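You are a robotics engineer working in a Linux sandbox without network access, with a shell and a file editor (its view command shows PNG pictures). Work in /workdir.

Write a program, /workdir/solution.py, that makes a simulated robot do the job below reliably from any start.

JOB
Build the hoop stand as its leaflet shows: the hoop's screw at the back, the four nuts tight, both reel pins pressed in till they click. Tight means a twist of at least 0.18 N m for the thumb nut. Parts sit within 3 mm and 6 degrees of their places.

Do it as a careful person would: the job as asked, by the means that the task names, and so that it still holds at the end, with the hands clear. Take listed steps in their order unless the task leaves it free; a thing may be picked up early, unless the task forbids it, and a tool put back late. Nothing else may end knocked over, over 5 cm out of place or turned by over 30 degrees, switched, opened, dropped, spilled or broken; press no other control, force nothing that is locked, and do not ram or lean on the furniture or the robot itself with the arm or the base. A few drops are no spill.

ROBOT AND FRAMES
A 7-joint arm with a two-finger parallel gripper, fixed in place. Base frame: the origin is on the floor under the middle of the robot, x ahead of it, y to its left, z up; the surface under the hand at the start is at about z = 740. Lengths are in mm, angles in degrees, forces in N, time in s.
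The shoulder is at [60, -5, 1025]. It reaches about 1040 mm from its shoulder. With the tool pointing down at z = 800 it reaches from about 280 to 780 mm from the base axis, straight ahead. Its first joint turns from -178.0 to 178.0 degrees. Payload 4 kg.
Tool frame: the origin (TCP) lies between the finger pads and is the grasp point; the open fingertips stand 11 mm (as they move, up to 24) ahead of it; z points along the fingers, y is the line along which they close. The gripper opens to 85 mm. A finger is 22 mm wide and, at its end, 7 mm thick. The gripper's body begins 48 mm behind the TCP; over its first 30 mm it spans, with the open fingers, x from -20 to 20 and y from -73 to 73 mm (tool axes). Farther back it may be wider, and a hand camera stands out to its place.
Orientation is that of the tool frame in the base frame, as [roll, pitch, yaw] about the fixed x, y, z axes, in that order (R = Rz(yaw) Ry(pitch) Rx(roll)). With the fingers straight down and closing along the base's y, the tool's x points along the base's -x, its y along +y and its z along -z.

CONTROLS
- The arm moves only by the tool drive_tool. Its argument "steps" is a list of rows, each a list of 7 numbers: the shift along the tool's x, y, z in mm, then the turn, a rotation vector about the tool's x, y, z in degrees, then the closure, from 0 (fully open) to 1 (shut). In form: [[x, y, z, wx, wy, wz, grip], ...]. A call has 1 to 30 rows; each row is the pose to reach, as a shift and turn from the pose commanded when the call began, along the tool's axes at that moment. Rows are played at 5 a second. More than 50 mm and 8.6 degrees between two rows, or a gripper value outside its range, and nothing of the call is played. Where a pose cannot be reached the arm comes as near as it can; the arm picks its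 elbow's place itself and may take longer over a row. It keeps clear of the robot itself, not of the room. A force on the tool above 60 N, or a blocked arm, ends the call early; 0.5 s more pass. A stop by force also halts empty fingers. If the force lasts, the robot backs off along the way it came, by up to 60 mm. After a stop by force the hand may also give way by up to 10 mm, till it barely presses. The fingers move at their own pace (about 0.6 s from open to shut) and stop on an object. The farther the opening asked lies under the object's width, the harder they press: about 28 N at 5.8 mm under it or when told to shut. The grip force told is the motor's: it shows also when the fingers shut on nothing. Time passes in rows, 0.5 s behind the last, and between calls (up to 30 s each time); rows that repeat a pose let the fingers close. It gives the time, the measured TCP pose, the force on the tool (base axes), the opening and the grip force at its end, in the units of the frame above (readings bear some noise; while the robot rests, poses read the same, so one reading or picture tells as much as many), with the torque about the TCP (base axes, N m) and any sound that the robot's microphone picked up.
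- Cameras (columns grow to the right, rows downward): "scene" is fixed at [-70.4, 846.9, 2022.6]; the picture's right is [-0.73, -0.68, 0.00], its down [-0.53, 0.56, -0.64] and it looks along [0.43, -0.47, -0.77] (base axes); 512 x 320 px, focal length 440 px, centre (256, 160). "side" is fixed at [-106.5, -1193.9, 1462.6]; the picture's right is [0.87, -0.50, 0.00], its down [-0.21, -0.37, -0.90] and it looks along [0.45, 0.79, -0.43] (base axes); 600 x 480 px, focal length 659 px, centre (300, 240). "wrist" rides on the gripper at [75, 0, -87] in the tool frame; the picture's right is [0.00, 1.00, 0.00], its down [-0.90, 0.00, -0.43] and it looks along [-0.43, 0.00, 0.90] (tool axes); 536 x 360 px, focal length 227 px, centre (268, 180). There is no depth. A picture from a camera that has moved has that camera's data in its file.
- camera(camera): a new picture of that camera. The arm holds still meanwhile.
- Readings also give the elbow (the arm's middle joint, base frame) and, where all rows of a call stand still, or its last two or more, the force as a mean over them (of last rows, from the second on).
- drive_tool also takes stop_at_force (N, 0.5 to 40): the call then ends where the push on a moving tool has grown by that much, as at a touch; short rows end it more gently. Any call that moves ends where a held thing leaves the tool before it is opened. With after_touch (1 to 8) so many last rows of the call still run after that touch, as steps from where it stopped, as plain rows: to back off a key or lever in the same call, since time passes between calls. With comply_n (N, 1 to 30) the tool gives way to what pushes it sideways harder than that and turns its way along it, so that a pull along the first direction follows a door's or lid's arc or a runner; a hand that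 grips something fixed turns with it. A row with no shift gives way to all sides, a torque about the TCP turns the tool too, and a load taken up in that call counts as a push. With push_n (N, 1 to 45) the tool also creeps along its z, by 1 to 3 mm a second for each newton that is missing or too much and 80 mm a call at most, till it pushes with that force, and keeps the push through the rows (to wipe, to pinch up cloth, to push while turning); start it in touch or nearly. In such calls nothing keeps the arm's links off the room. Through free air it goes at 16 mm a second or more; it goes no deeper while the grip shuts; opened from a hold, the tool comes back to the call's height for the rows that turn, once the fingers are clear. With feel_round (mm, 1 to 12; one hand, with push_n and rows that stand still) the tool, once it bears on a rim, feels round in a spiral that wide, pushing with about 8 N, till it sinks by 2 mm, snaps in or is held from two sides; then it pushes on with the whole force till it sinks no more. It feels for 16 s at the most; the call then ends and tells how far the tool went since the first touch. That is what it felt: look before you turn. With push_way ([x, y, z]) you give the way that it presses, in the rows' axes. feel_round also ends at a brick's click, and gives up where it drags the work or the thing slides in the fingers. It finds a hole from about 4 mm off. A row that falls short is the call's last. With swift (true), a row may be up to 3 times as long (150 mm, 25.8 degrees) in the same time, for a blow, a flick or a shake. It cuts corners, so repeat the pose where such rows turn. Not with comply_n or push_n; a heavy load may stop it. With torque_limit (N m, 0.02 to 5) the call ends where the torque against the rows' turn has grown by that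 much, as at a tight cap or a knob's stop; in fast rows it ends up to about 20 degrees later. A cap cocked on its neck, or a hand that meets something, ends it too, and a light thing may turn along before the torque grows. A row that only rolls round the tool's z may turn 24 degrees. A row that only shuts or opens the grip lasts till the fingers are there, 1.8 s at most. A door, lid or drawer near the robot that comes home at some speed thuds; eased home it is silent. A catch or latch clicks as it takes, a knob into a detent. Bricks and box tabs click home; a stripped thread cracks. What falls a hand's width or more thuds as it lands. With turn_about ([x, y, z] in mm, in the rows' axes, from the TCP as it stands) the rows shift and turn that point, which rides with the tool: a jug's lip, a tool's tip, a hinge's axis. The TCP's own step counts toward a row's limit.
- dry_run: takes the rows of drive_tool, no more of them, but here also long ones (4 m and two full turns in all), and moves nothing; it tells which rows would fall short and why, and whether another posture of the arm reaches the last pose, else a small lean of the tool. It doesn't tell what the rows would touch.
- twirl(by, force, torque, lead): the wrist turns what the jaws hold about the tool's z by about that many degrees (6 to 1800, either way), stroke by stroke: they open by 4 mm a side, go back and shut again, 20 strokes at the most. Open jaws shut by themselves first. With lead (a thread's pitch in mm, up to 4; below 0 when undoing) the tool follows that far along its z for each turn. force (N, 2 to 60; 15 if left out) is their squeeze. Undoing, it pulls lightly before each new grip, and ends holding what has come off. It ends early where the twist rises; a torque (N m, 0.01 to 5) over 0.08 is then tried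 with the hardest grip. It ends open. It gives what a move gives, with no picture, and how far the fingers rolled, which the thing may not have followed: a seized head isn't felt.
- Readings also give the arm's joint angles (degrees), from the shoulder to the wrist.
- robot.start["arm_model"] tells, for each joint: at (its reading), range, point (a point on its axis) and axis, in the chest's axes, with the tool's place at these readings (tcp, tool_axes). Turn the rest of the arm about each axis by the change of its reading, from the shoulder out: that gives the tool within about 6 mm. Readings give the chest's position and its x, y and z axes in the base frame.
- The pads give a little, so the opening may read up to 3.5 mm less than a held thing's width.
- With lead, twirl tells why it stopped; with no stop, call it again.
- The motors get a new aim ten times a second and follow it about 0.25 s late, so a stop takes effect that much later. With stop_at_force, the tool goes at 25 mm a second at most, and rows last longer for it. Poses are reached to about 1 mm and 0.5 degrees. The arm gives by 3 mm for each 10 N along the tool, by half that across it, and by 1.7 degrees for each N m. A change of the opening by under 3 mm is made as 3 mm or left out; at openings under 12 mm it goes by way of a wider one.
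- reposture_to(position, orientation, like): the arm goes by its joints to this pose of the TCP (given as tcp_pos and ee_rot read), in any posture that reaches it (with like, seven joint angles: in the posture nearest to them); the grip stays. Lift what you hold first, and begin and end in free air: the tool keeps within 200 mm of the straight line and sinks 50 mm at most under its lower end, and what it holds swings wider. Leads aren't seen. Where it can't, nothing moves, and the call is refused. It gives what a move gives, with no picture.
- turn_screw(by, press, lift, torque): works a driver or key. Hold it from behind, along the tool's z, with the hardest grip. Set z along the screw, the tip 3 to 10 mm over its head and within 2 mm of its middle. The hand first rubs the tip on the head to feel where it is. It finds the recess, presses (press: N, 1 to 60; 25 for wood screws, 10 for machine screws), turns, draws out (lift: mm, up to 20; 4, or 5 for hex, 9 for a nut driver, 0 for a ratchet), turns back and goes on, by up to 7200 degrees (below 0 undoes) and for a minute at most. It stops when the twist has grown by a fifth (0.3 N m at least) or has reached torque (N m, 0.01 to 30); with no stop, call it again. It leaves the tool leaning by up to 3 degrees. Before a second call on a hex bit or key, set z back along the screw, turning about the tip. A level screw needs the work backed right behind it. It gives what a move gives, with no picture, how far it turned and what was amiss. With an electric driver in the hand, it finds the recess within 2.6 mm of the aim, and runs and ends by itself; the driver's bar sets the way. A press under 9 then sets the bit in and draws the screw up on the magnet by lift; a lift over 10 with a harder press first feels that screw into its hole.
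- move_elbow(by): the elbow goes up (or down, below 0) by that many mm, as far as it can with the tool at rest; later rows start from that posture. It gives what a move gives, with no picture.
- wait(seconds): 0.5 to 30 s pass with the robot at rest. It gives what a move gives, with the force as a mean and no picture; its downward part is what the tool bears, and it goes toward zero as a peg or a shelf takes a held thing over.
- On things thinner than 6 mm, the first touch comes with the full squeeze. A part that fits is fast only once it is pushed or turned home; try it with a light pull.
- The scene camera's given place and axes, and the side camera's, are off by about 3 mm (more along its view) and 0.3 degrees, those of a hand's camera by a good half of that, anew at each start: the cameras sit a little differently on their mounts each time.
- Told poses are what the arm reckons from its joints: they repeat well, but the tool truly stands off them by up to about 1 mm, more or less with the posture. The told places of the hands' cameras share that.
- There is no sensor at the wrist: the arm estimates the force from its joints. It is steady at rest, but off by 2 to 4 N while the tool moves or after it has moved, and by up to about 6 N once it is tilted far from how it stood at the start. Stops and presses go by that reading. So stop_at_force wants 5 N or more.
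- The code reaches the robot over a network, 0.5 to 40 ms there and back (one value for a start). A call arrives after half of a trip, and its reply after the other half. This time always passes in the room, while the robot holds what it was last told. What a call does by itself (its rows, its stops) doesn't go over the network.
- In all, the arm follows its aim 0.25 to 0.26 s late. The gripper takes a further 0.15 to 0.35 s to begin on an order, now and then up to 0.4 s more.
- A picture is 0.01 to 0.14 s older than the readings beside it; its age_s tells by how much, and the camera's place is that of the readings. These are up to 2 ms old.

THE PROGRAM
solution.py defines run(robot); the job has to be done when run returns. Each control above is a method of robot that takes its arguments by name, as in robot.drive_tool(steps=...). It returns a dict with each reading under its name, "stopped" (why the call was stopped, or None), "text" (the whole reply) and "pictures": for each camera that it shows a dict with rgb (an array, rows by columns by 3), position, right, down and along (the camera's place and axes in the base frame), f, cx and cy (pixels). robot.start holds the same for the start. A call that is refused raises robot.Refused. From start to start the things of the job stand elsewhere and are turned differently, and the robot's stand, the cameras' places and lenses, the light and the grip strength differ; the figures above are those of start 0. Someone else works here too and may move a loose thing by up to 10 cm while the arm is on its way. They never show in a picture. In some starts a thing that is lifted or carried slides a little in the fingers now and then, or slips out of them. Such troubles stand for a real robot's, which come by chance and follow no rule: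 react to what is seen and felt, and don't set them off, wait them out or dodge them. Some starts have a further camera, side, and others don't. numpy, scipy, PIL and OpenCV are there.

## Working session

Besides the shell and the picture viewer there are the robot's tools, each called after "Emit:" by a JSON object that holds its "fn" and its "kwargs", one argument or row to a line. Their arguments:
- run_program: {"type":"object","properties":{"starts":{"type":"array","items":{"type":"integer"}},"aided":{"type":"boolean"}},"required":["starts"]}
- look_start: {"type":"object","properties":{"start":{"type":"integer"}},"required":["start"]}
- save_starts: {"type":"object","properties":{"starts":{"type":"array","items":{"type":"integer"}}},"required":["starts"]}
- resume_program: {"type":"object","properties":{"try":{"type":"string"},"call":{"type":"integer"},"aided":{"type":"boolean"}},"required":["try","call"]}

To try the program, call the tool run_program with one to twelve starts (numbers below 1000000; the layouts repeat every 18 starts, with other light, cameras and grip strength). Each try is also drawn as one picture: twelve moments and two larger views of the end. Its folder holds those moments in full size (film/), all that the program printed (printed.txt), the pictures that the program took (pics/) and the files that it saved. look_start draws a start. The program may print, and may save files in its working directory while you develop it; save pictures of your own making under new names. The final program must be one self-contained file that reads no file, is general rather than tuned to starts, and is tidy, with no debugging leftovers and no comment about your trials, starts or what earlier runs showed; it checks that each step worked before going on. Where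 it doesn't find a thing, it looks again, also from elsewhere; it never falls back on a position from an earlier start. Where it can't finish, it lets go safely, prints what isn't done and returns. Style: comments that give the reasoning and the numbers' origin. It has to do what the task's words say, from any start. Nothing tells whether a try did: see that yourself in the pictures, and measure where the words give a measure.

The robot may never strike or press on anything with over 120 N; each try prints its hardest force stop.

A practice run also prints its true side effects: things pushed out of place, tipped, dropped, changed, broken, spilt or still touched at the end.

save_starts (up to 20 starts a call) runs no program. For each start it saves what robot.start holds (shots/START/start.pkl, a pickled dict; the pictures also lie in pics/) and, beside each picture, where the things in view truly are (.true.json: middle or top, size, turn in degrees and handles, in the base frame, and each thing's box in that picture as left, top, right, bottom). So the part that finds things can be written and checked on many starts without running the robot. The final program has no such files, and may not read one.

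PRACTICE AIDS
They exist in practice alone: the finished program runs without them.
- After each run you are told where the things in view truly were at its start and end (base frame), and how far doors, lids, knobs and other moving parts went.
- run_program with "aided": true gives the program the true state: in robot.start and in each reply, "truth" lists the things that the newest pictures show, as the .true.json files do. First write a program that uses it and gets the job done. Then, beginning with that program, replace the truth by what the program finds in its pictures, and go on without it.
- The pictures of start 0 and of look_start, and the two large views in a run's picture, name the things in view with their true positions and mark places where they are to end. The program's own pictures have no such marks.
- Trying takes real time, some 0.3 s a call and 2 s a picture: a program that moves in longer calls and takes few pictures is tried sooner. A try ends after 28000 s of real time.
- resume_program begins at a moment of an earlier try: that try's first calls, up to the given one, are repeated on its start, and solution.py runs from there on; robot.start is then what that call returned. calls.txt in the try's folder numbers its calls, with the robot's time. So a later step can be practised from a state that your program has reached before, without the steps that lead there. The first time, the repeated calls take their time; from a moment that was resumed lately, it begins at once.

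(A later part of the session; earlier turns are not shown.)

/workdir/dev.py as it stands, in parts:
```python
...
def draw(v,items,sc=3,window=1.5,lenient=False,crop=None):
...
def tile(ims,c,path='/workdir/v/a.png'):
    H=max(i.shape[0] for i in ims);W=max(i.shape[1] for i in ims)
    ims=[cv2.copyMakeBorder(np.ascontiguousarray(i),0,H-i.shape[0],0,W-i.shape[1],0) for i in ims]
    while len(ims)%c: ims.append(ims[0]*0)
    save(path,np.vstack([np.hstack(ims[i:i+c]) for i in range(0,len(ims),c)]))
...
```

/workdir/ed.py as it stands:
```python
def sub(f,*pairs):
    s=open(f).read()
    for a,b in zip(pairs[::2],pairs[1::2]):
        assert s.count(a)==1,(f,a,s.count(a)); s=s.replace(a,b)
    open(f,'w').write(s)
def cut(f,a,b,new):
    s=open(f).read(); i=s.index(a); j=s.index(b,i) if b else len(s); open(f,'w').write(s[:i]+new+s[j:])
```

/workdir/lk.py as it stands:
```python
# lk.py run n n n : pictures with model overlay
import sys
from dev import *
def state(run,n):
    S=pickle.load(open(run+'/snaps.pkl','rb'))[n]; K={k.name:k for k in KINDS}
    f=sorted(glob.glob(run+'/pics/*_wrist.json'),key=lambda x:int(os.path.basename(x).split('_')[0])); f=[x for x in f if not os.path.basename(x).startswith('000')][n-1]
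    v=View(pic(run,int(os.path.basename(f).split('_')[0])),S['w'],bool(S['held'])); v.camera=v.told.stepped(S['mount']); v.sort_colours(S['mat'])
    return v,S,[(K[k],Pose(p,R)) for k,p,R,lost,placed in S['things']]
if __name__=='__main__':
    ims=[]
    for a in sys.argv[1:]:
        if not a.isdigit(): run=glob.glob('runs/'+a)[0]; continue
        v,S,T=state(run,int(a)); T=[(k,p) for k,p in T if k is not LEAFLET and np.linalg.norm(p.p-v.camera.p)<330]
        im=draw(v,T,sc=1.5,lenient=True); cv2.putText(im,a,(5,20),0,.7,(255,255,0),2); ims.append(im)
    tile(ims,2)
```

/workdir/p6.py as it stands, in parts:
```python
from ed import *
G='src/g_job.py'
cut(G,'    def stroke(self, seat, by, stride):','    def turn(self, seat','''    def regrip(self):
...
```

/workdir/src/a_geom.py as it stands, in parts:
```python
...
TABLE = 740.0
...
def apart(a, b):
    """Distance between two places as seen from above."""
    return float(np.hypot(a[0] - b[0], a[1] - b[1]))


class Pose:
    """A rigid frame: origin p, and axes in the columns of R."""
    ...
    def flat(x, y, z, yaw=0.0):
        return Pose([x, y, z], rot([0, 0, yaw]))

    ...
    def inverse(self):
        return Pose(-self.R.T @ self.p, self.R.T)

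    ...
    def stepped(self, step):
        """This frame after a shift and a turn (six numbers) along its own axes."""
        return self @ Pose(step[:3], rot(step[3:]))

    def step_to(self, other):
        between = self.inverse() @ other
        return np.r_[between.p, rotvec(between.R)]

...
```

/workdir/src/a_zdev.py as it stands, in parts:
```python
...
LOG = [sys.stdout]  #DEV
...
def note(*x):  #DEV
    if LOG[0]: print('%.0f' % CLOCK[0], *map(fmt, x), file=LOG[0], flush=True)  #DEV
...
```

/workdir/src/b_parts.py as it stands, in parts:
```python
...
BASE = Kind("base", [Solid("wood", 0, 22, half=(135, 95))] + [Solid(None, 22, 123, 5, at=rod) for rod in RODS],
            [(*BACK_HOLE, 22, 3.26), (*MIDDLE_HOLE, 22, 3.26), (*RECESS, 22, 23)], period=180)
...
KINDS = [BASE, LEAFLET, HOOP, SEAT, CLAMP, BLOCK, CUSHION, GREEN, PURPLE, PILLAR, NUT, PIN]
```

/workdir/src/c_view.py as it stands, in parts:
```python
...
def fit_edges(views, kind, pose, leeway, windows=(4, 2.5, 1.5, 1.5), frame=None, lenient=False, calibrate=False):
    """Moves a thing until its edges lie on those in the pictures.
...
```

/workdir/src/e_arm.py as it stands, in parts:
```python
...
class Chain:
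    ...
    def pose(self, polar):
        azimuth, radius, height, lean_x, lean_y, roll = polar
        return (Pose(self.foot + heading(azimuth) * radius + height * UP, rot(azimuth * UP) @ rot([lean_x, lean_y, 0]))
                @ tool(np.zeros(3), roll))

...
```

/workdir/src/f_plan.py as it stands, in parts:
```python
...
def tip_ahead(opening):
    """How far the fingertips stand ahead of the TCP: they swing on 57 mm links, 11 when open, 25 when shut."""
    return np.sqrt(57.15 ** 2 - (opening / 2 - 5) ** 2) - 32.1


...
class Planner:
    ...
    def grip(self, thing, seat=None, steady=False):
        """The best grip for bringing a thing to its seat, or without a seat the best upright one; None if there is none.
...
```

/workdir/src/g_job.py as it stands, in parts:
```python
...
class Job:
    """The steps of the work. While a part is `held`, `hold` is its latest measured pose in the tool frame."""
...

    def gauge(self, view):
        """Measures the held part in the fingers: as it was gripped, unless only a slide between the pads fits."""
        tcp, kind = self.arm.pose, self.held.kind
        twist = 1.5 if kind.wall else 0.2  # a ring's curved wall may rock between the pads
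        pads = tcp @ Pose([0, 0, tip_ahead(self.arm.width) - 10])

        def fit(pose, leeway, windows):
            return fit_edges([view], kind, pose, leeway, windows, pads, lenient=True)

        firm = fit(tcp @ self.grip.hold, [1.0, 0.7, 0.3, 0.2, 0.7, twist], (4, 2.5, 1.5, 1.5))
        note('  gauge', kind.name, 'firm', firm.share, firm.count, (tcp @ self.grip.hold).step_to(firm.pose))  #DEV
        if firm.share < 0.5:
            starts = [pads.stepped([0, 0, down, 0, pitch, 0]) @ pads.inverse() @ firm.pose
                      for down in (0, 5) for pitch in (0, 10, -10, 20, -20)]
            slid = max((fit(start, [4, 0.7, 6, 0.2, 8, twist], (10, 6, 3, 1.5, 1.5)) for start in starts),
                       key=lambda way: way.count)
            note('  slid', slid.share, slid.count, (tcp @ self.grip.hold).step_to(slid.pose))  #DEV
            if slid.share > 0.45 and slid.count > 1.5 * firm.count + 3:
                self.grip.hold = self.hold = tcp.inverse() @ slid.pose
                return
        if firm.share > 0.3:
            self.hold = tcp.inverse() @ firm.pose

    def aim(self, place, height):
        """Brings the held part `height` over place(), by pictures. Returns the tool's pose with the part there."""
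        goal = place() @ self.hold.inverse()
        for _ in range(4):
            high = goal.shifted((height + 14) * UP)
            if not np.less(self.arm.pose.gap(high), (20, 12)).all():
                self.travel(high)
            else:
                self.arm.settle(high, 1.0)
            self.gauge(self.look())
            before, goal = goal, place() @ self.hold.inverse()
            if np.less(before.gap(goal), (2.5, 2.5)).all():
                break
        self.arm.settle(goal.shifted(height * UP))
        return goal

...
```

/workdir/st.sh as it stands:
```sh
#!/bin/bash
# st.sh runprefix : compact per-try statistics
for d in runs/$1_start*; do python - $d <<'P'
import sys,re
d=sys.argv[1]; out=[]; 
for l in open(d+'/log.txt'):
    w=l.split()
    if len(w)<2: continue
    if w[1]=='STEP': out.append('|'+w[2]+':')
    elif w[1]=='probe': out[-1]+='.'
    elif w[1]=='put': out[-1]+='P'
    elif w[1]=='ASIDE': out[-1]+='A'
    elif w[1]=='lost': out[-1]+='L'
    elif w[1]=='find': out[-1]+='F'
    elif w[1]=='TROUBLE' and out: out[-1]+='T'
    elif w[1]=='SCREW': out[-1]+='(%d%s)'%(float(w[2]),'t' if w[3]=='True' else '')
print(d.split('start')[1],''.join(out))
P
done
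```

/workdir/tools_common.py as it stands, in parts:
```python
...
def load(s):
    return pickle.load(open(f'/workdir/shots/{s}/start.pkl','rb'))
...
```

```bash
cd /workdir; cat > sl.py <<'P'
from lk import *
import sys
LOG[0]=None
run=sys.argv[1]; ims=[]
for n in map(int,sys.argv[2:]):
    v,S,T=state(run,n); K={k.name:k for k in KINDS}; kind=K[S['held']]
    tcp=Pose(*S['tcp']); hold=Pose(*S['hold']); pads=tcp@Pose([0,0,tip_ahead(S['w'])-10])
    best=None; t0=time.time()
    for along in (0,7,-7,14,-14):
      for down in (0,5):
        for pitch in (0,10,-10):
            st=pads.stepped([0,0,down,0,pitch,0])@pads.inverse()@tcp@hold@Pose.flat(0,0,0,along)
            f=fit_edges([v],kind,st,[4,1.5,6,2,8,8],(10,6,3,1.5,1.5),pads,lenient=True)
            if best is None or f.count>best[0].count: best=(f,along,down,pitch)
    f=best[0]; print(n,f.share,f.count,best[1:],'in pads frame',pads.step_to(f.pose@(tcp@hold).inverse()@pads),'own',(tcp@hold).step_to(f.pose),time.time()-t0)
    ims.append(draw(v,[(kind,f.pose)],sc=1.5,lenient=True))
tile(ims,2)
P
python sl.py runs/028_start230 37 38 39; grep -n -E "slid|gauge" runs/02[4-8]*/log.txt | grep -B1 slid | cut -c1-150
```

```text
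37 0.3533834586466165 94 (7, 5, -10) in pads frame [ 2.16 -2.87 11.03  2.64 -9.54 -8.42] own [-6.96  1.61 -8.85 -0.4   9.54  8.82] 0.759648323059082
38 0.30566037735849055 81 (7, 5, -10) in pads frame [ 3.12 -2.71 12.88  2.59 -8.59 -8.78] own [ -5.56   1.36 -10.57  -0.57   8.59   9.14] 0.7637820243835449
39 0.3062730627306273 83 (7, 5, -10) in pads frame [ 2.18 -4.31 12.16  1.59 -9.62 -7.53] own [ -5.29   3.1  -10.79  -1.08   9.62   7.62] 0.7409427165985107
runs/024_start215/log.txt:70:100   gauge pillar firm 0.75 45 [0.16 -0.22 -0.02 -0.21 0.17 -0.00] slid 0.92 55 [0.10 -1.30 -2.53 0.73 0.18 0.00]
runs/024_start215/log.txt:150:162   gauge pillar firm 0.86 50 [0.44 -1.05 0.00 -0.22 -0.06 -0.00] slid 0.98 57 [0.45 -1.48 -1.00 0.17 -0.07 -0.00]
runs/024_start215/log.txt:155:164   gauge pillar firm 0.95 55 [0.41 -1.22 0.04 -0.08 -0.04 -0.00] slid 1.00 58 [0.41 -1.53 -0.75 0.26 -0.04 -0.00]
runs/024_start215/log.txt:185:190   gauge pillar firm 0.82 41 [0.05 -0.23 -0.02 -0.12 0.07 -0.00] slid 0.96 49 [-0.44 -0.70 -2.43 0.28 -0.30 -0.00]
runs/024_start215/log.txt:217:220   gauge pillar firm 0.81 34 [0.08 -0.11 0.03 -0.44 0.15 -0.00] slid 0.98 41 [-0.10 -0.73 -4.97 0.31 -0.03 0.00]
runs/024_start215/log.txt:238:239   gauge pillar firm 0.86 50 [0.52 -0.24 -0.03 0.09 0.08 -0.00] slid 0.95 55 [0.36 -0.52 -1.35 0.67 -0.39 0.00]
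runs/024_start215/log.txt:280:275   gauge seat ring firm 0.86 239 [-0.81 -1.38 -0.07 -0.12 0.16 0.91] slid 0.87 240 [-0.81 -1.37 -0.08 -0.13 0.18 0.92
runs/024_start215/log.txt:284:277   gauge seat ring firm 0.89 245 [-1.05 -1.42 0.03 -0.08 0.05 0.88] slid 0.90 249 [-1.05 -1.41 0.07 -0.13 0.05 0.89]
runs/024_start215/log.txt:317:306   gauge hoop firm 0.63 150 [0.77 -1.52 -0.63 0.56 -0.48 0.70] slid 0.64 151 [0.61 -1.58 -0.95 0.66 -0.30 -1.28]
runs/024_start215/log.txt:344:328   gauge clamp ring firm 0.78 192 [1.24 0.30 0.05 -0.33 -0.13 1.32] slid 0.77 190 [1.27 0.25 -0.06 -0.39 -0.14 1.33]
runs/024_start215/log.txt:373:351   gauge thumb nut firm 0.70 28 [-0.11 -0.32 0.00 0.00 -0.11 -0.00] slid 0.74 31 [-6.30 -0.21 -5.82 -0.00 6.66 0.00]
runs/024_start215/log.txt:420:522   gauge thumb nut firm 0.72 29 [-0.39 -0.62 0.05 0.02 -0.02 0.00] slid 0.76 32 [-6.16 -4.05 -5.16 -5.08 8.80 -0.00]
runs/024_start215/log.txt:474:747   gauge thumb nut firm 0.69 29 [0.20 0.08 0.00 -0.02 0.04 0.00] slid 0.71 30 [-4.20 -2.59 -6.25 -1.44 2.48 0.00]
runs/024_start215/log.txt:526:962   gauge thumb nut firm 0.63 26 [0.31 0.26 -0.01 -0.02 0.00 0.00] slid 0.76 32 [0.50 -5.18 -3.87 -9.69 -0.00 0.00]
runs/024_start215/log.txt:703:1404   gauge pin block firm 0.77 92 [0.38 0.75 -0.27 0.01 -0.12 0.02] slid 0.81 97 [1.40 0.74 -1.24 -0.01 0.63 0.04]
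runs/024_start215/log.txt:744:1446   gauge reel pin firm 0.00 0 [0.00 0.00 0.00 0.00 0.00 0.00] slid 0.00 0 [0.00 0.00 0.00 0.00 0.00 0.00]
runs/024_start215/log.txt:769:1478   gauge reel pin firm 0.49 23 [-0.33 -0.77 0.24 -0.03 0.12 0.01] slid 0.49 23 [-1.10 -0.78 0.08 -0.03 0.93 0.01]
runs/024_start215/log.txt:798:1506   gauge reel pin firm 0.66 53 [-0.06 0.24 -0.19 0.07 0.05 0.08] slid 0.69 55 [-0.79 -0.12 -0.35 0.35 0.02 2.71]
runs/024_start215/log.txt:825:1533   gauge reel pin firm 0.46 22 [-0.27 -0.52 0.17 -0.02 0.14 0.01] slid 0.29 11 [-12.97 -0.05 1.20 -0.01 12.71 0.00]
runs/024_start215/log.txt:871:1570   gauge green reel firm 0.74 49 [-0.82 -0.53 -0.07 0.04 -0.02 -0.00] slid 0.75 49 [-0.78 -0.51 0.15 0.02 0.05 -0.00
runs/024_start215/log.txt:901:1595   gauge purple reel firm 0.58 38 [-0.09 -0.47 -0.05 -0.03 0.07 0.00] slid 0.65 43 [-0.22 -0.50 -1.19 0.04 -0.18 0.0
runs/024_start215/log.txt:935:1625   gauge pincushion firm 0.48 40 [-0.12 -0.69 0.08 -0.03 0.14 0.00] slid 0.62 50 [0.42 -0.58 -0.10 0.79 -2.88 0.00]
runs/024_start216/log.txt:71:95   gauge pillar firm 0.84 48 [-0.32 -0.93 0.00 -0.03 0.11 -0.00] slid 0.93 54 [-0.76 -1.32 -1.36 0.41 -0.27 0.00]
runs/024_start216/log.txt:141:150   gauge pillar firm 0.93 55 [0.34 -0.81 0.06 0.15 -0.27 -0.00] slid 0.97 57 [0.41 -0.73 -0.04 0.33 -0.43 -0.00]
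runs/024_start216/log.txt:174:182   gauge pillar firm 0.86 50 [0.11 -0.63 0.03 0.17 0.02 -0.00] slid 0.95 56 [-0.25 -1.16 -1.68 0.87 -0.35 0.00]
runs/024_start216/log.txt:215:215   gauge pillar firm 0.95 55 [-0.07 -0.63 0.07 -0.00 -0.30 0.00] slid 0.97 56 [0.41 -0.63 0.60 0.00 -0.36 0.00]
runs/024_start216/log.txt:279:269   gauge seat ring firm 0.83 199 [0.84 0.45 1.00 -0.09 -0.06 0.87] slid 0.86 206 [0.83 0.56 1.31 0.13 -0.38 0.85]
runs/024_start216/log.txt:311:305   gauge hoop firm 0.62 146 [-0.10 0.42 -0.04 0.27 0.21 -0.29] slid 0.63 148 [-0.20 0.42 0.13 0.24 0.32 -0.31]
runs/024_start216/log.txt:337:329   gauge clamp ring firm 0.08 23 [0.47 -0.36 -0.04 -0.03 -0.70 -0.04] slid 0.13 35 [-4.38 0.88 -3.34 0.13 -6.77 -0.25
runs/024_start216/log.txt:341:331   gauge clamp ring firm 0.12 33 [-0.79 -0.10 -0.40 -0.07 -0.07 -0.18] slid 0.17 45 [-4.98 0.97 -4.24 -1.27 6.36 5.87
runs/024_start216/log.txt:345:333   gauge clamp ring firm 0.21 54 [-0.19 0.72 -0.05 0.00 0.25 0.01] slid 0.83 191 [-4.02 -3.14 1.91 -0.81 11.69 4.67]
runs/024_start216/log.txt:352:337   gauge clamp ring firm 0.83 191 [0.44 0.04 0.09 -0.19 0.11 0.02] slid 0.84 193 [0.36 -0.02 0.29 -0.29 0.12 0.00]
runs/024_start216/log.txt:384:363   gauge thumb nut firm 0.62 26 [-0.73 -0.54 0.04 -0.04 -0.04 0.00] slid 0.73 32 [-2.87 1.91 -3.24 -0.71 -0.71 0.00]
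runs/024_start216/log.txt:411:387   gauge thumb nut firm 0.78 31 [-0.11 -0.86 -0.05 -0.05 -0.03 0.00] slid 0.79 33 [-3.26 4.77 -6.43 5.78 3.33 0.00]
runs/024_start216/log.txt:461:574   gauge thumb nut firm 0.69 29 [0.15 -0.25 0.01 0.03 -0.03 0.00] slid 0.74 31 [-3.97 -4.33 -5.29 -4.85 4.85 0.00]
runs/024_start216/log.txt:527:848   gauge thumb nut firm 0.62 26 [0.58 -0.17 0.01 0.05 0.00 0.00] slid 0.76 32 [0.53 -5.58 -5.52 -4.90 -0.00 0.00]
runs/024_start216/log.txt:531:850   gauge thumb nut firm 0.64 27 [0.77 0.02 0.00 0.03 0.00 0.00] slid 0.71 30 [0.66 -4.96 -4.98 -4.81 -0.00 0.00]
runs/024_start216/log.txt:580:1061   gauge thumb nut firm 0.76 32 [-0.40 -0.42 -0.01 -0.04 -0.05 0.00] slid 0.76 32 [-5.30 4.79 -7.35 4.29 4.29 0.00]
runs/024_start217/log.txt:72:94   gauge pillar firm 0.75 45 [-0.11 -0.17 -0.05 -0.01 0.07 -0.00] slid 0.88 56 [-0.88 -0.89 -2.60 0.84 -0.70 0.00]
runs/024_start217/log.txt:103:122   gauge pillar firm 0.86 56 [-0.32 -0.10 -0.03 0.12 0.08 0.00] slid 0.91 59 [-1.03 -0.46 -2.06 0.60 -0.73 0.00]
runs/024_start217/log.txt:138:154   gauge pillar firm 0.77 48 [-0.22 -0.19 -0.03 -0.03 0.07 -0.00] slid 0.88 57 [-1.17 -0.69 -2.63 0.59 -0.86 0.00]
runs/024_start217/log.txt:187:199   gauge pillar firm 0.89 56 [-0.55 -0.42 -0.05 -0.15 0.15 0.00] slid 0.92 61 [-1.19 -1.23 -2.41 0.50 -0.59 -0.00]
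runs/024_start217/log.txt:230:237   gauge seat ring firm 0.82 246 [-0.75 -1.10 -0.40 -0.36 0.18 0.71] slid 0.83 248 [-0.75 -1.10 -0.40 -0.37 0.18 0.71
runs/024_start217/log.txt:258:268   gauge hoop firm 0.59 141 [-0.68 -0.52 -0.16 -0.04 -0.31 1.07] slid 0.59 138 [-0.65 -0.53 -0.15 -0.01 -0.37 1.43]
runs/024_start217/log.txt:284:293   gauge clamp ring firm 0.90 229 [-0.51 0.55 0.34 -0.21 -0.13 0.32] slid 0.91 231 [-0.50 0.57 0.38 -0.20 -0.15 0.32]
runs/024_start217/log.txt:318:318   gauge thumb nut firm 0.65 31 [0.25 0.09 -0.02 -0.01 0.01 0.00] slid 0.69 33 [-4.63 1.36 -4.31 1.75 6.55 0.00]
runs/024_start217/log.txt:386:505   gauge thumb nut firm 0.65 31 [0.29 0.04 -0.01 -0.00 0.00 0.00] slid 0.75 36 [-6.79 -0.07 -6.20 -0.00 8.88 0.00]
runs/024_start217/log.txt:435:730   gauge thumb nut firm 0.73 35 [0.04 -0.62 0.02 0.01 -0.01 0.00] slid 0.75 36 [0.09 -7.77 -5.29 -11.35 -0.01 0.00]
runs/024_start217/log.txt:493:949   gauge thumb nut firm 0.67 31 [0.09 -0.06 -0.01 -0.02 -0.04 -0.00] slid 0.81 39 [-7.32 1.83 -6.74 2.45 9.14 -0.00]
runs/024_start218/log.txt:69:98   gauge pillar firm 0.79 44 [-0.21 -0.30 -0.01 -0.08 0.03 0.00] slid 0.95 54 [-0.50 -1.16 -2.35 0.89 -0.19 0.00]
runs/024_start218/log.txt:138:155   gauge pillar firm 0.89 41 [0.09 -0.41 -0.05 0.06 0.03 -0.00] slid 0.98 45 [-0.01 -0.79 -1.59 0.48 -0.08 0.00]
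runs/024_start218/log.txt:197:201   gauge pillar firm 0.82 36 [0.49 -0.06 0.01 0.11 0.00 -0.00] slid 0.95 42 [0.28 -0.60 -2.18 0.65 -0.12 0.00]
runs/024_start218/log.txt:317:285   gauge pillar firm 0.84 37 [0.05 -0.11 0.02 -0.34 0.10 -0.00] slid 0.98 43 [-0.14 -0.70 -2.06 0.04 0.00 -0.00]
runs/024_start218/log.txt:392:347   gauge pillar firm 0.87 40 [0.12 -0.51 -0.09 0.55 -0.12 -0.00] slid 0.92 44 [0.11 -0.55 -1.45 1.31 -0.34 0.00]
runs/024_start218/log.txt:451:396   gauge seat ring firm 0.86 232 [-1.42 -0.73 -0.02 -0.10 0.12 1.16] slid 0.87 234 [-1.41 -0.73 0.01 -0.11 0.11 1.17]
runs/024_start218/log.txt:483:426   gauge hoop firm 0.72 170 [-0.19 -0.55 -0.80 0.59 0.29 -0.72] slid 0.64 151 [-0.07 -0.53 -1.03 0.67 0.16 -2.22]
runs/024_start218/log.txt:513:450   gauge clamp ring firm 0.89 194 [0.27 -0.81 -0.73 -0.39 -0.36 -0.39] slid 0.88 191 [0.25 -0.74 -0.84 -0.33 -0.37 -0
runs/024_start218/log.txt:541:471   gauge thumb nut firm 0.67 28 [-0.31 0.13 0.02 0.02 -0.03 -0.00] slid 0.65 28 [-4.79 -2.82 -4.62 -3.30 5.72 0.00]
runs/024_start218/log.txt:587:644   gauge thumb nut firm 0.69 29 [0.08 -0.39 0.01 0.05 -0.06 0.00] slid 0.75 33 [-3.41 -3.59 -5.02 -2.09 2.09 0.00]
runs/024_start218/log.txt:651:878   gauge thumb nut firm 0.69 29 [0.04 -0.12 0.00 -0.00 -0.05 0.00] slid 0.73 33 [-5.91 -0.11 -6.17 -0.00 4.84 0.00]
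runs/024_start218/log.txt:713:1101   gauge thumb nut firm 0.78 32 [0.19 -0.41 -0.00 0.04 -0.07 0.00] slid 0.74 31 [-6.06 -3.90 -6.22 -4.35 7.52 0.00]
runs/024_start218/log.txt:911:1578   gauge pin block firm 0.78 80 [0.18 0.62 -0.35 -0.00 0.29 -0.01] slid 0.79 81 [0.68 0.56 -0.79 -0.02 -0.10 -0.01]
runs/024_start218/log.txt:943:1612   gauge reel pin firm 0.57 24 [-0.51 -0.42 0.32 -0.02 0.14 0.01] slid 0.42 16 [-4.79 -0.29 0.75 -0.01 2.10 0.00]
runs/024_start219/log.txt:71:96   gauge pillar firm 0.77 44 [0.26 -0.11 -0.11 -0.27 0.26 0.00] slid 0.90 54 [-0.71 -0.97 -2.98 0.57 -0.49 0.00]
runs/024_start219/log.txt:104:125   gauge pillar firm 0.84 47 [-0.50 -0.29 -0.09 0.02 0.11 0.00] slid 0.93 56 [-1.06 -0.11 -2.43 -0.14 -0.59 0.00]
runs/024_start219/log.txt:138:156   gauge pillar firm 0.80 47 [0.28 -0.33 -0.08 -0.04 0.06 -0.00] slid 0.95 58 [-0.74 -0.81 -2.65 0.53 -0.81 0.00]
runs/024_start219/log.txt:168:186   gauge pillar firm 0.73 40 [0.57 -0.80 0.09 -0.09 0.08 -0.00] slid 0.93 57 [0.16 -0.92 -3.10 0.10 -0.48 -0.00]
runs/024_start219/log.txt:171:188   gauge pillar firm 0.95 58 [0.12 0.29 0.05 -0.05 0.04 0.00] slid 0.95 58 [0.07 0.28 -0.25 -0.03 -0.01 -0.00]
runs/024_start219/log.txt:193:209   gauge pillar firm 0.93 55 [0.05 -0.24 -0.06 0.07 0.09 0.00] slid 0.95 57 [-0.37 -0.58 -1.34 0.37 -0.39 0.00]
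runs/024_start219/log.txt:229:240   gauge seat ring firm 0.87 243 [-0.10 -0.79 0.40 0.18 -0.39 0.61] slid 0.86 238 [-0.08 -0.80 0.48 0.13 -0.48 0.62]
runs/024_start219/log.txt:233:242   gauge seat ring firm 0.88 244 [0.04 -0.91 0.38 0.15 -0.44 0.63] slid 0.86 240 [0.06 -0.93 0.48 0.09 -0.53 0.63]
runs/024_start219/log.txt:262:274   gauge hoop firm 0.62 144 [0.27 -0.54 -0.17 -0.02 -0.41 1.34] slid 0.62 144 [0.30 -0.53 -0.15 -0.02 -0.42 1.53]
runs/024_start219/log.txt:290:297   gauge clamp ring firm 0.76 166 [1.24 0.45 0.27 -0.15 -0.05 0.88] slid 0.84 181 [1.26 0.59 0.29 -0.22 -0.12 1.17]
runs/024_start219/log.txt:325:324   gauge thumb nut firm 0.69 29 [0.46 -0.18 -0.02 0.00 -0.02 0.00] slid 0.75 36 [-6.58 -0.39 -7.42 -0.00 5.42 0.00]
runs/024_start219/log.txt:370:496   gauge thumb nut firm 0.63 29 [-0.13 -0.25 0.01 0.01 0.02 -0.00] slid 0.73 35 [-5.43 2.43 -6.42 2.11 3.68 0.00]
runs/024_start219/log.txt:441:772   gauge thumb nut firm 0.73 32 [-0.14 -0.52 -0.01 -0.03 -0.06 -0.00] slid 0.65 31 [-5.80 2.94 -5.30 4.46 7.72 -0.00]
runs/024_start219/log.txt:513:1018   gauge thumb nut firm 0.66 31 [0.03 -0.24 -0.01 -0.00 0.00 0.00] slid 0.71 34 [-4.33 3.83 -6.12 3.68 3.68 0.00]
runs/024_start220/log.txt:69:95   gauge pillar firm 0.69 40 [-0.88 -0.19 0.02 -0.04 0.10 -0.00] slid 0.88 52 [-1.59 -0.98 -3.23 1.42 -1.30 0.00]
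runs/024_start220/log.txt:73:97   gauge pillar firm 0.85 50 [-0.13 -0.18 -0.01 -0.01 0.08 0.00] slid 0.81 48 [-0.52 -0.65 -0.79 0.05 0.00 0.00]
runs/024_start220/log.txt:124:145   gauge pillar firm 0.74 43 [-1.35 -0.07 0.01 -0.14 0.25 0.00] slid 0.86 51 [-2.24 -1.48 -3.82 1.30 -1.17 0.00]
runs/024_start220/log.txt:177:188   gauge pillar firm 0.71 34 [-0.37 -0.10 -0.07 0.22 -0.31 0.00] slid 0.88 43 [-1.11 -0.51 -4.03 1.02 -1.73 0.00]
runs/024_start220/log.txt:271:250   gauge pillar firm 0.79 38 [-1.13 -0.31 -0.16 -0.22 0.40 -0.00] slid 0.83 40 [-2.23 -0.90 -3.82 0.16 -0.26 0.00]
runs/024_start220/log.txt:276:252   gauge pillar firm 0.83 40 [-0.96 -0.27 -0.14 -0.19 0.34 -0.00] slid 0.88 42 [-2.03 -0.78 -3.33 0.12 -0.16 0.00]
runs/024_start220/log.txt:464:392   gauge pillar firm 0.67 33 [-0.50 -0.10 -0.08 -0.01 0.14 -0.00] slid 0.86 43 [-1.42 -0.76 -4.47 0.78 -1.20 0.00]
runs/024_start220/log.txt:468:393   gauge pillar firm 0.86 43 [-0.29 -0.06 -0.04 0.07 0.03 -0.00] slid 0.86 43 [-0.33 -0.08 -0.29 0.13 -0.08 0.00]
runs/024_start220/log.txt:616:493   gauge pillar firm 0.76 37 [-0.25 0.06 0.06 -0.18 0.28 -0.00] slid 0.95 41 [-3.61 -1.81 -0.92 -1.85 3.27 -0.01]
runs/024_start220/log.txt:620:495   gauge pillar firm 0.73 36 [-0.06 0.02 0.07 -0.13 0.20 -0.00] slid 0.93 40 [-3.64 -1.98 -0.66 -2.01 3.53 -0.01]
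runs/024_start220/log.txt:762:596   gauge seat ring firm 0.80 232 [-0.58 -0.69 0.12 -0.06 -0.21 1.19] slid 0.79 232 [-0.57 -0.67 0.25 -0.21 -0.19 1.22
runs/024_start220/log.txt:796:629   gauge hoop firm 0.61 144 [-0.67 -1.13 -0.31 -0.19 -0.20 1.23] slid 0.60 143 [-0.67 -1.11 -0.33 -0.20 -0.20 1.40]
runs/024_start220/log.txt:826:652   gauge clamp ring firm 0.73 164 [-0.18 0.95 0.14 -0.02 -0.17 0.40] slid 0.76 169 [-0.21 1.10 0.35 0.06 -0.23 0.44]
runs/024_start220/log.txt:860:678   gauge thumb nut firm 0.61 25 [-0.14 0.12 -0.01 -0.02 -0.09 0.00] slid 0.90 38 [-7.19 2.01 -8.28 1.23 4.59 0.00]
runs/024_start220/log.txt:864:680   gauge thumb nut firm 0.88 37 [-0.20 0.03 0.01 0.03 0.11 0.00] slid 0.91 39 [-0.42 0.14 -0.52 -0.02 -0.06 -0.00]
--
runs/028_start222/log.txt:433:485   gauge thumb nut firm 0.41 17 [0.37 -0.01 0.05 0.00 0.03 -0.00]
runs/028_start222/log.txt:434:485   slid 0.53 25 [-3.02 0.04 2.79 -0.00 21.56 0.00]
--
runs/028_start222/log.txt:541:638   gauge thumb nut firm 0.43 18 [-0.09 0.21 -0.08 0.00 0.07 0.00]
runs/028_start222/log.txt:542:638   slid 0.51 22 [3.31 0.78 2.89 0.01 -20.57 0.00]
--
runs/028_start222/log.txt:1142:1282   gauge reel pin firm 0.45 42 [-0.07 0.18 -0.97 -0.02 -0.01 -0.02]
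runs/028_start222/log.txt:1143:1282   slid 0.51 46 [-4.40 2.42 -1.32 -0.96 -0.01 -7.45]
--
runs/028_start222/log.txt:1254:1405   gauge reel pin firm 0.47 43 [-0.03 -0.34 -0.07 0.09 0.06 0.12]
runs/028_start222/log.txt:1255:1405   slid 0.59 55 [-4.10 -3.27 -0.39 0.31 0.12 1.02]
--
runs/028_start222/log.txt:1399:1534   gauge pincushion firm 0.49 41 [0.51 0.51 0.05 0.02 -0.01 -0.00]
runs/028_start222/log.txt:1400:1534   slid 0.58 53 [1.41 -0.28 0.33 -3.08 -3.08 -0.00]
--
runs/028_start224/log.txt:403:448   gauge clamp ring firm 0.46 126 [-1.00 1.34 -0.15 0.94 0.40 1.12]
runs/028_start224/log.txt:404:448   slid 0.78 215 [-1.58 1.86 0.33 -0.12 0.02 1.94]
--
runs/028_start226/log.txt:1095:1246   gauge reel pin firm 0.46 18 [-0.35 0.32 0.33 0.01 0.08 -0.00]
runs/028_start226/log.txt:1096:1246   slid 0.56 22 [4.17 0.28 0.78 0.02 -7.01 -0.00]
--
runs/028_start226/log.txt:1201:1343   gauge pincushion firm 0.47 40 [-0.53 0.48 0.23 0.05 0.06 0.00]
runs/028_start226/log.txt:1202:1343   slid 0.62 53 [0.12 -0.08 0.40 -2.37 -2.37 -0.00]
--
runs/028_start227/log.txt:277:317   gauge clamp ring firm 0.23 61 [-0.59 0.36 -0.62 -0.58 0.63 0.49]
runs/028_start227/log.txt:278:317   slid 0.81 214 [-3.15 -1.67 1.31 -1.14 0.24 2.66]
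--
runs/028_start227/log.txt:996:1170   gauge reel pin firm 0.26 10 [-0.07 -0.45 0.04 -0.01 0.04 0.01]
runs/028_start227/log.txt:997:1170   slid 0.35 13 [-7.15 -0.44 -2.55 -0.01 0.17 0.01]
runs/028_start227/log.txt:1044:1207   gauge reel pin firm 0.45 39 [0.08 1.47 -0.21 -0.03 0.03 -0.07]
runs/028_start227/log.txt:1045:1207   slid 0.55 51 [-0.73 0.31 -0.29 -2.21 0.03 -17.92]
--
runs/028_start228/log.txt:214:257   gauge pillar firm 0.49 37 [0.71 -0.11 0.55 -0.02 0.05 0.00]
runs/028_start228/log.txt:215:257   slid 0.85 69 [7.34 4.32 -0.58 4.01 -6.72 0.01]
--
runs/028_start230/log.txt:276:321   gauge clamp ring firm 0.09 26 [0.26 -0.63 -0.16 -0.14 -0.23 0.07]
runs/028_start230/log.txt:277:321   slid 0.24 59 [-7.90 0.51 0.62 0.38 7.38 -1.06]
runs/028_start230/log.txt:341:364   gauge clamp ring firm 0.08 22 [-0.38 -0.30 -0.34 -0.17 -0.02 0.21]
runs/028_start230/log.txt:342:364   slid 0.28 67 [-8.81 -0.44 0.05 0.25 3.60 -0.75]
runs/028_start230/log.txt:455:440   gauge clamp ring firm 0.07 20 [-0.47 0.51 -0.08 0.03 0.04 0.03]
runs/028_start230/log.txt:456:440   slid 0.22 57 [-6.78 1.42 -1.04 0.17 7.56 -0.24]
--
runs/028_start230/log.txt:1469:1527   gauge reel pin firm 0.48 23 [-0.37 -1.29 0.33 -0.05 0.06 0.02]
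runs/028_start230/log.txt:1470:1527   slid 0.54 26 [0.64 -1.41 1.13 -0.06 0.47 0.02]
--
runs/028_start232/log.txt:1359:1467   gauge green reel firm 0.47 47 [-0.27 -0.13 -0.02 -0.24 -0.25 0.00]
runs/028_start232/log.txt:1360:1467   slid 0.51 50 [0.12 -0.60 0.77 -0.61 -0.60 0.00]
```

View /workdir/v/a.png

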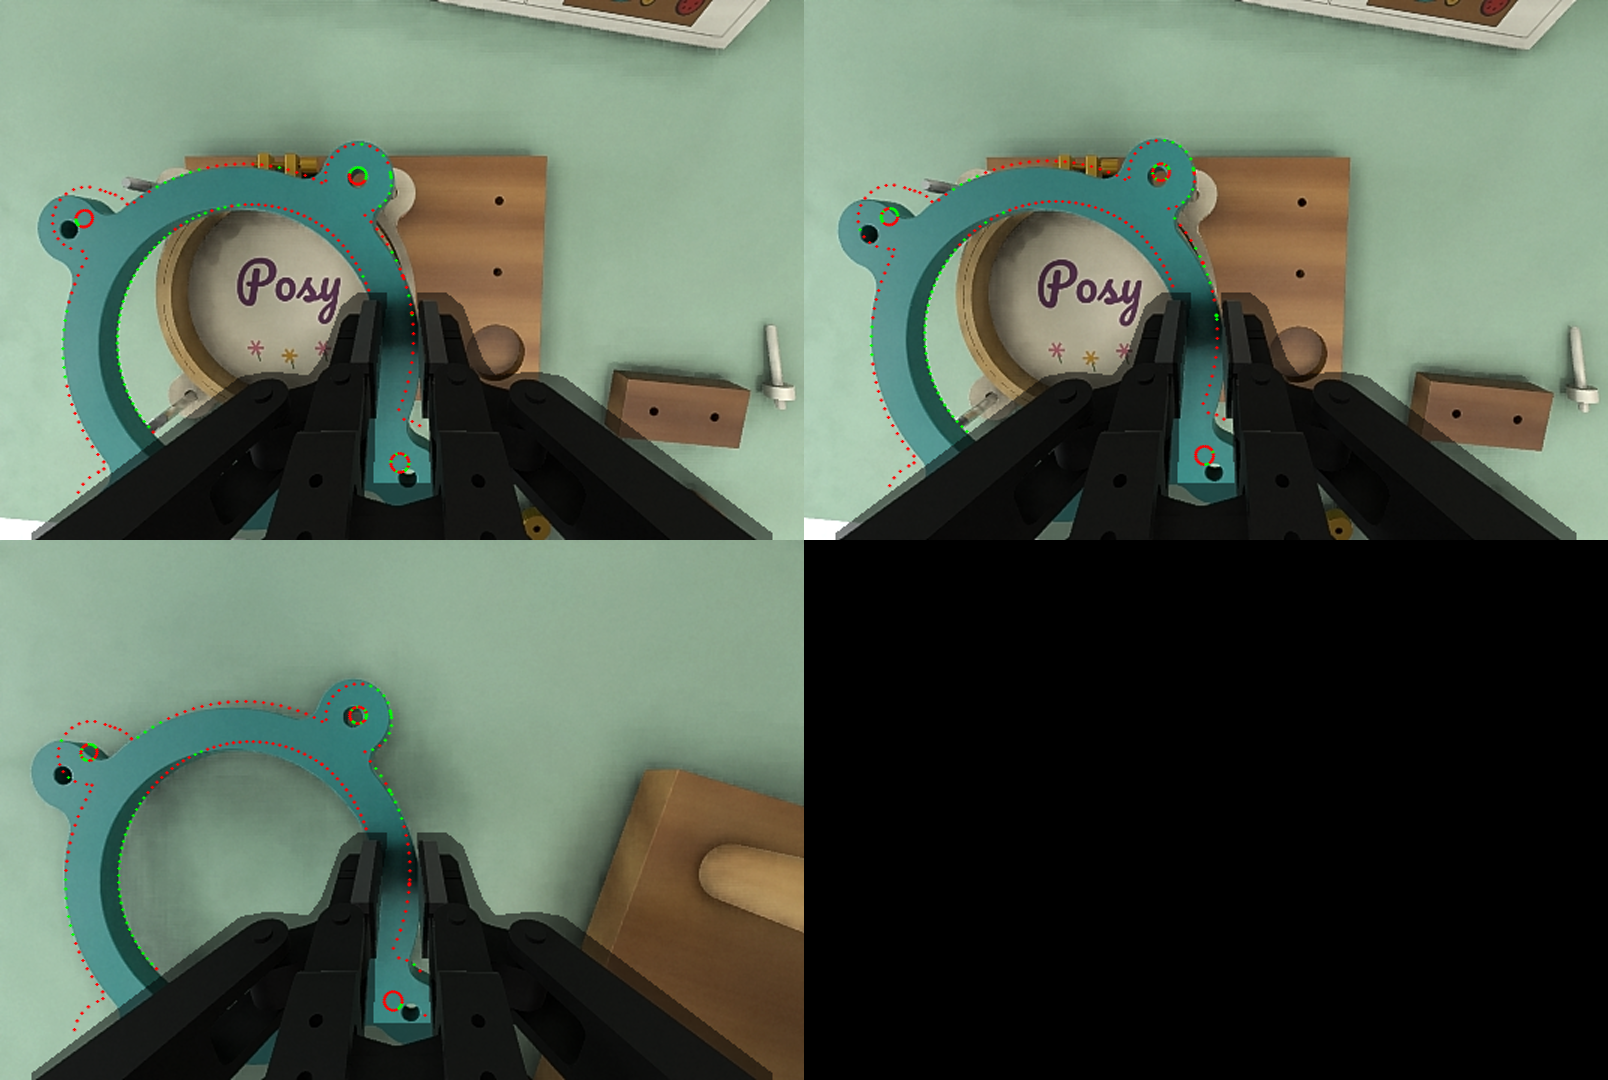

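```bash
cd /workdir; sed -i 's/for along in (0,7,-7,14,-14)/for along in range(-24,25,6)/; s/for pitch in (0,10,-10)/for pitch in (0,10,-10,20,-20)/' sl.py; python sl.py runs/028_start230 37 38 39;  python sl.py runs/028_start227 $(grep -B3 "clamp ring firm 0.23" runs/028_start227/log.txt | grep look | awk '{print $3}'); python sl.py runs/028_start230 37 38 39 >/dev/null; grep -E "grip clamp" runs/028_start230/log.txt | cut -c1-200
```

```text
37 0.64 144 (12, 0, -20) in pads frame [ 4.24 -1.12 -3.3   0.63 -8.87 -9.91] own [-10.69  -1.02   2.56  -2.8    8.87   9.53] 2.350121259689331
38 0.48523206751054854 115 (12, 0, -20) in pads frame [  3.72  -1.12   2.42   2.86  -7.3  -10.85] own [-10.53  -0.82  -1.1   -1.02   7.3   11.17] 2.233924627304077
39 0.5745614035087719 131 (12, 0, -20) in pads frame [  3.99  -1.14  -2.21   1.43  -6.58 -11.01] own [-11.34  -1.14   1.62  -2.42   6.58  10.83] 2.223097085952759
37 0.875 231 (0, 0, 0) in pads frame [ 0.01  0.89 -0.49  0.9  -0.32 -2.54] own [-3.02 -1.77  0.45 -0.1   0.31  2.7 ] 2.201429605484009
309 grip clamp ring <363.8 773.8 740.0 y55.0 l0.0> [415.11 731.57 769.24] yaw 54.98 tilt 20 w 15.50 35.50 slant 20.00
453 grip clamp ring <271.5 496.5 740.0 y77.9 l0.0> [331.01 467.27 766.98] yaw 63.86 tilt 0 w 15.50 35.50 slant 0.00
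456 grip clamp ring <270.9 496.9 740.0 y77.8 l0.0> [330.41 467.66 766.98] yaw 63.85 tilt 0 w 15.50 35.50 slant 0.00
```

```bash
cd /workdir; cat > sl.py <<'P'
from lk import *
import sys
LOG[0]=None
ims=[]
for a in sys.argv[1:]:
    if not a.isdigit(): run=a; continue
    n=int(a)
    v,S,T=state(run,n); K={k.name:k for k in KINDS}; kind=K[S['held']]
    tcp=Pose(*S['tcp']); hold=Pose(*S['hold']); pads=tcp@Pose([0,0,tip_ahead(S['w'])-10])
    for tw,roll in ((1.5,.2),(4,.2),(4,1)):
        t0=time.time()
        fit=lambda st:fit_edges([v],kind,st,[4,.7,6,roll,8,tw],(10,6,3,1.5,1.5),pads,lenient=True)
        F=[fit(pads.stepped([0,0,down,0,pitch,0])@pads.inverse()@tcp@hold@Pose.flat(0,0,0,along)) for along in (0,6,-6,12,-12) for down in (0,5) for pitch in (0,10,-10,20,-20)]
        F.sort(key=lambda f:-f.count); out=[F[0].count]
        for k in range(3):
            F=sorted([fit(f.pose) for f in F[:3]],key=lambda f:-f.count); out.append(F[0].count)
        f=F[0]; print(n,tw,roll,'%.2f'%f.share,out,'pads',pads.step_to(f.pose@(tcp@hold).inverse()@pads),'%.1fs'%(time.time()-t0))
    ims.append(draw(v,[(kind,f.pose)],sc=1.5,lenient=True))
tile(ims,2)
P
python sl.py runs/028_start230 37 38 39 runs/024_start216 $(grep -B3 -E "clamp ring firm 0.(08|12)" runs/024_start216/log.txt | grep look | awk '{print $3}')
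```

```text
37 1.5 0.2 0.88 [94, 127, 130, 204] pads [ 0.66 -0.73  1.08  0.85 -3.3  -9.82] 1.5s
37 4 0.2 0.88 [95, 203, 207, 205] pads [ 0.69 -0.73  0.9   0.77 -3.29 -9.84] 1.4s
37 4 1 0.91 [140, 210, 211, 211] pads [ 0.87 -0.77  0.3   0.5  -3.3  -9.91] 1.5s
38 1.5 0.2 0.86 [105, 138, 196, 205] pads [  0.45  -0.6    0.75   0.47  -0.15 -10.93] 1.5s
38 4 0.2 0.86 [103, 137, 196, 205] pads [  0.45  -0.6    0.75   0.47  -0.15 -10.93] 1.5s
38 4 1 0.91 [120, 213, 216, 216] pads [  0.66  -0.68  -0.05   0.09  -0.2  -11.  ] 1.5s
39 1.5 0.2 0.49 [105, 119, 116, 117] pads [  2.73  -1.24   4.36   3.93  -6.67 -10.66] 1.5s
39 4 0.2 0.49 [106, 118, 116, 118] pads [  2.67  -1.23   4.37   3.93  -6.61 -10.65] 1.6s
39 4 1 0.85 [130, 136, 195, 200] pads [  0.82  -0.97   0.1    0.63  -0.64 -11.06] 1.8s
32 1.5 0.2 0.45 [94, 101, 101, 100] pads [  5.21  -0.65   3.44   1.92 -17.7  -10.08] 1.4s
32 4 0.2 0.48 [91, 108, 106, 106] pads [  5.17  -0.77   2.29   1.39 -17.3  -10.1 ] 1.4s
32 4 1 0.91 [103, 152, 201, 203] pads [  1.49  -0.93   1.41  -0.68 -10.71 -10.25] 1.6s
33 1.5 0.2 0.63 [104, 150, 150, 148] pads [  7.59  -0.69   9.75   1.56 -17.97 -10.34] 1.6s
33 4 0.2 0.63 [105, 152, 146, 147] pads [  7.67  -0.63   9.53   1.5  -17.97 -10.36] 1.5s
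33 4 1 0.90 [150, 201, 202, 202] pads [  8.55  -1.18   2.86  -1.35 -17.45 -10.45] 1.6s
```

```bash
cd /workdir; cat > p7.py <<'P'
from ed import *
G='src/g_job.py'
cut(G,'    def gauge(self, view):','    def aim(self','''    def gauge(self, view):
        """Measures the held part in the fingers: as it was gripped, unless only a slide between the pads fits."""
        tcp, kind = self.arm.pose, self.held.kind
        # Flat pads let a part slide along them and swing about the tool's y. A ring's curved wall may also twist.
        roll, twist, twists = (1.0, 1.5, (0, 10, -10)) if kind.wall else (0.2, 0.2, (0,))
        pads = tcp @ Pose([0, 0, tip_ahead(self.arm.width) - 10])

        def fit(pose, leeway, windows):
            return fit_edges([view], kind, pose, leeway, windows, pads, lenient=True)

        firm = fit(tcp @ self.grip.hold, [1.0, 0.7, 0.3, 0.2, 0.7, twist], (4, 2.5, 1.5, 1.5))
        note('  gauge', kind.name, 'firm', firm.share, firm.count, (tcp @ self.grip.hold).step_to(firm.pose))  #DEV
        if firm.share < 0.5:
            poses = [pads.stepped([0, 0, down, 0, swing, turn]) @ pads.inverse() @ firm.pose
                     for down in (0, 5) for swing in (0, 10, -10, 20, -20) for turn in twists]
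            for _ in range(3 if kind.wall else 1):  # a fit from far off gets only part of the way
                fits = sorted((fit(pose, [4, 0.7, 6, roll, 8, 3 * twist], (10, 6, 3, 1.5, 1.5)) for pose in poses),
                              key=lambda way: -way.count)
                slid, poses = fits[0], [way.pose for way in fits[:3]]
            note('  slid', slid.share, slid.count, pads.step_to(slid.pose @ (tcp @ self.grip.hold).inverse() @ pads))  #DEV
            if slid.share > 0.45 and slid.count > 1.5 * firm.count + 3:
                self.grip.hold = self.hold = tcp.inverse() @ slid.pose
                return
        if firm.share > 0.3:
            self.hold = tcp.inverse() @ firm.pose

''')
P
python p7.py; cat > sl.py <<'P'
from lk import *
import sys,types
for a in sys.argv[1:]:
    if not a.isdigit(): run=a; continue
    n=int(a)
    v,S,T=state(run,n); K={k.name:k for k in KINDS}; kind=K[S['held']]
    J=Job.__new__(Job); N=types.SimpleNamespace
    J.arm=N(pose=Pose(*S['tcp']),width=S['w']); J.held=N(kind=kind); J.grip=N(hold=Pose(*S['hold'])); J.gauge(v)
P
python sl.py runs/028_start230 37 38 39 runs/024_start216 32 33 34 runs/028_start227 37
```

```text
0   gauge clamp ring firm 0.09 26 [0.26 -0.63 -0.16 -0.14 -0.23 0.07]
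0   slid 0.91 211 [0.87 -0.77 0.29 0.50 -3.30 -9.91]
0   gauge clamp ring firm 0.08 22 [-0.38 -0.30 -0.34 -0.17 -0.02 0.21]
0   slid 0.91 216 [0.66 -0.68 -0.05 0.09 -0.20 -11.00]
0   gauge clamp ring firm 0.07 20 [-0.47 0.51 -0.08 0.03 0.04 0.03]
0   slid 0.87 204 [0.82 -0.92 0.21 0.70 -0.65 -11.06]
0   gauge clamp ring firm 0.08 23 [0.47 -0.36 -0.04 -0.03 -0.70 -0.04]
0   slid 0.91 203 [1.49 -0.93 1.42 -0.68 -10.71 -10.25]
0   gauge clamp ring firm 0.12 33 [-0.79 -0.10 -0.40 -0.07 -0.07 -0.18]
0   slid 0.90 202 [8.55 -1.18 2.86 -1.35 -17.45 -10.45]
0   gauge clamp ring firm 0.21 54 [-0.19 0.72 -0.05 0.00 0.25 0.01]
0   slid 0.90 202 [7.13 1.25 -1.38 -1.34 -11.79 -5.03]
0   gauge clamp ring firm 0.23 61 [-0.59 0.36 -0.62 -0.58 0.63 0.49]
0   slid 0.88 232 [-0.00 0.91 -0.47 0.92 -0.32 -2.53]
```

```bash
cd /workdir; cat > zf.py <<'P'
from lk import *
import re
LOG[0]=None; OUT={}
for run in sorted(glob.glob('runs/028_*')):
    SS=pickle.load(open(run+'/snaps.pkl','rb'))
    for n,S in SS.items():
        if n+1 not in SS or not S['held']: continue
        B=[Pose(p,R) for k,p,R,_,_ in S['things'] if k=='base'][0]
        if apart(B.p,S['tcp'][0])>170 or -S['tcp'][1][2,2]<.9: continue
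        try: v,S,T=state(run,n)
        except Exception as e: continue
        a=fit_edges([v],BASE,B,[1.5,1.5,0,0,0,1.5],(3,2,1.5)); b=fit_edges([v],BASE,B,[1.5,1.5,2,0,0,1.5],(3,2,1.5))
        at=B.inverse()(S['tcp'][0]); at[2]=22
        OUT.setdefault(S['held'],[]).append(np.r_[np.linalg.norm((a.pose(at)-b.pose(at))[:2]),b.pose.p[2]-TABLE,a.share,b.share,np.linalg.norm((a.pose(at)-B(at))[:2]),np.linalg.norm((b.pose(at)-B(at))[:2])])
for k,v in OUT.items(): print(k,len(v),np.mean(v,0),np.max(np.abs(v),0))
P
python zf.py; ./st.sh 028
```

```text
pillar 51 [ 0.29 -0.22  0.87  0.89  0.8   0.83] [1.21 2.05 0.99 0.99 2.25 2.49]
seat ring 18 [ 0.12 -0.17  0.79  0.81  1.    0.97] [0.64 1.19 0.88 0.88 2.03 2.  ]
hoop 13 [ 0.17 -0.3   0.61  0.62  0.57  0.61] [0.72 0.94 0.77 0.77 1.66 1.63]
clamp ring 16 [ 0.18 -0.13  0.64  0.64  0.56  0.5 ] [0.61 1.15 0.71 0.7  2.16 2.15]
thumb nut 48 [ 0.37 -0.33  0.62  0.63  0.97  1.07] [2.05 1.54 0.89 0.92 1.79 2.16]
reel pin 2 [ 0.33 -0.67  0.76  0.78  0.91  1.04] [0.35 0.74 0.86 0.88 0.98 1.07]
green reel 9 [ 0.06 -0.14  0.52  0.52  1.03  1.03] [0.22 0.65 0.6  0.61 1.74 1.75]
purple reel 7 [ 0.16 -0.44  0.58  0.58  0.61  0.73] [0.29 0.94 0.72 0.68 1.11 1.13]
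pincushion 7 [0.41 0.26 0.43 0.46 0.58 0.79] [1.41 2.63 0.53 0.57 1.02 1.54]
221 |0:.|1:..|2:.|3:..|4:..|5:.|6:.|7:.|8:.|9:.|10:.(2340t)(2250t)(2340t)(2250t)(2430t)(2340t)(2430t)|11:.|12:APP......|13:.|14:.|15:.
222 |0:.|1:..|2:.|3:P..|4:.|5:.|6:.|7:.|8:TP.|9:P.|10:.(2250t)(2250t)(2880t)(2250t)(2340t)(2340t)(2970t)|11:P.|12:PTFP..|13:..|14:.|15:.
223 |0:.|1:..|2:.|3:P..|4:.|5:P.|6:.|7:.|8:..|9:.|10:TFTFTFTFTFTFTFT
224 |0:.|1:.|2:P..|3:P...........|4:.|5:TF.|6:..|7:..|8:...|9:.|10:.(2430t)(2250t)(2340t)(2340t)(2610t)(2520t)(2520t)(2430t)(2700t)(3600)
225 |0:.|1:.|2:P..|3:P..|4:.|5:.|6:.|7:.|8:.....|9:.|10:.(2340t)(2250t)(2340t)(2430t)(2430t)(3330)
226 |0:..|1:..|2:..|3:P.|4:..|5:.|6:.|7:.|8:..|9:.|10:..(2340t)(2250t)(2340t)(2250t)(2430t)(2340t)(2430t)|11:P.|12:P...|13:.|14:.|15:.
227 |0:..|1:..|2:..|3:.|4:.|5:.|6:..|7:.|8:...|9:.|10:.(2340t)(2250t)(2250t)(2340t)(2430t)(2340t)(2340t)|11:P...|12:P......|13:.|14:.|15:.
228 |0:........|1:.|2:P..|3:P.|4:.|5:.|6:.|7:.|8:.|9:...|10:.(2340t)(3150)
229 |0:.|1:..|2:.|3:P..|4:.|5:.|6:TF.|7:.|8:.|9:.|10:.(2250t)(2250t)(2250t)(2250t)(2340t)(2340t)(2340t)|11:.|12:P..|13:.|14:.|15:.
230 |0:.|1:..|2:..|3:..|4:.|5:.|6:.........................TP.|7:.|8:.|9:.|10:...(2250t)(2430t)(2340t)(2340t)(2340t)(2520t)(2520t)(2520t)(2520t)(2610t)(2610t)(2610t)|11:P.|12:P.|13:.|14:.|15:.
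231 |0:.|1:.|2:P..|3:P..|4:.|5:.|6:..|7:.|8:T...|9:.|10:.(2340t)(2250t)(2250t)(2340t)(2610t)(2340t)(2430t)(2430t)(2700t)(2520t)(2520t)(2610t)(2790t)(2610t)(2700t)(2700t)
232 |0:.|1:..|2:....|3:.|4:.|5:P.|6:.|7:T.|8:.|9:.|10:.(2340t)(2250t)(2340t)(2250t)(2430t)(2340t)(2430t)|11:P......|12:P.........................|13:.|14:.|15:.
```

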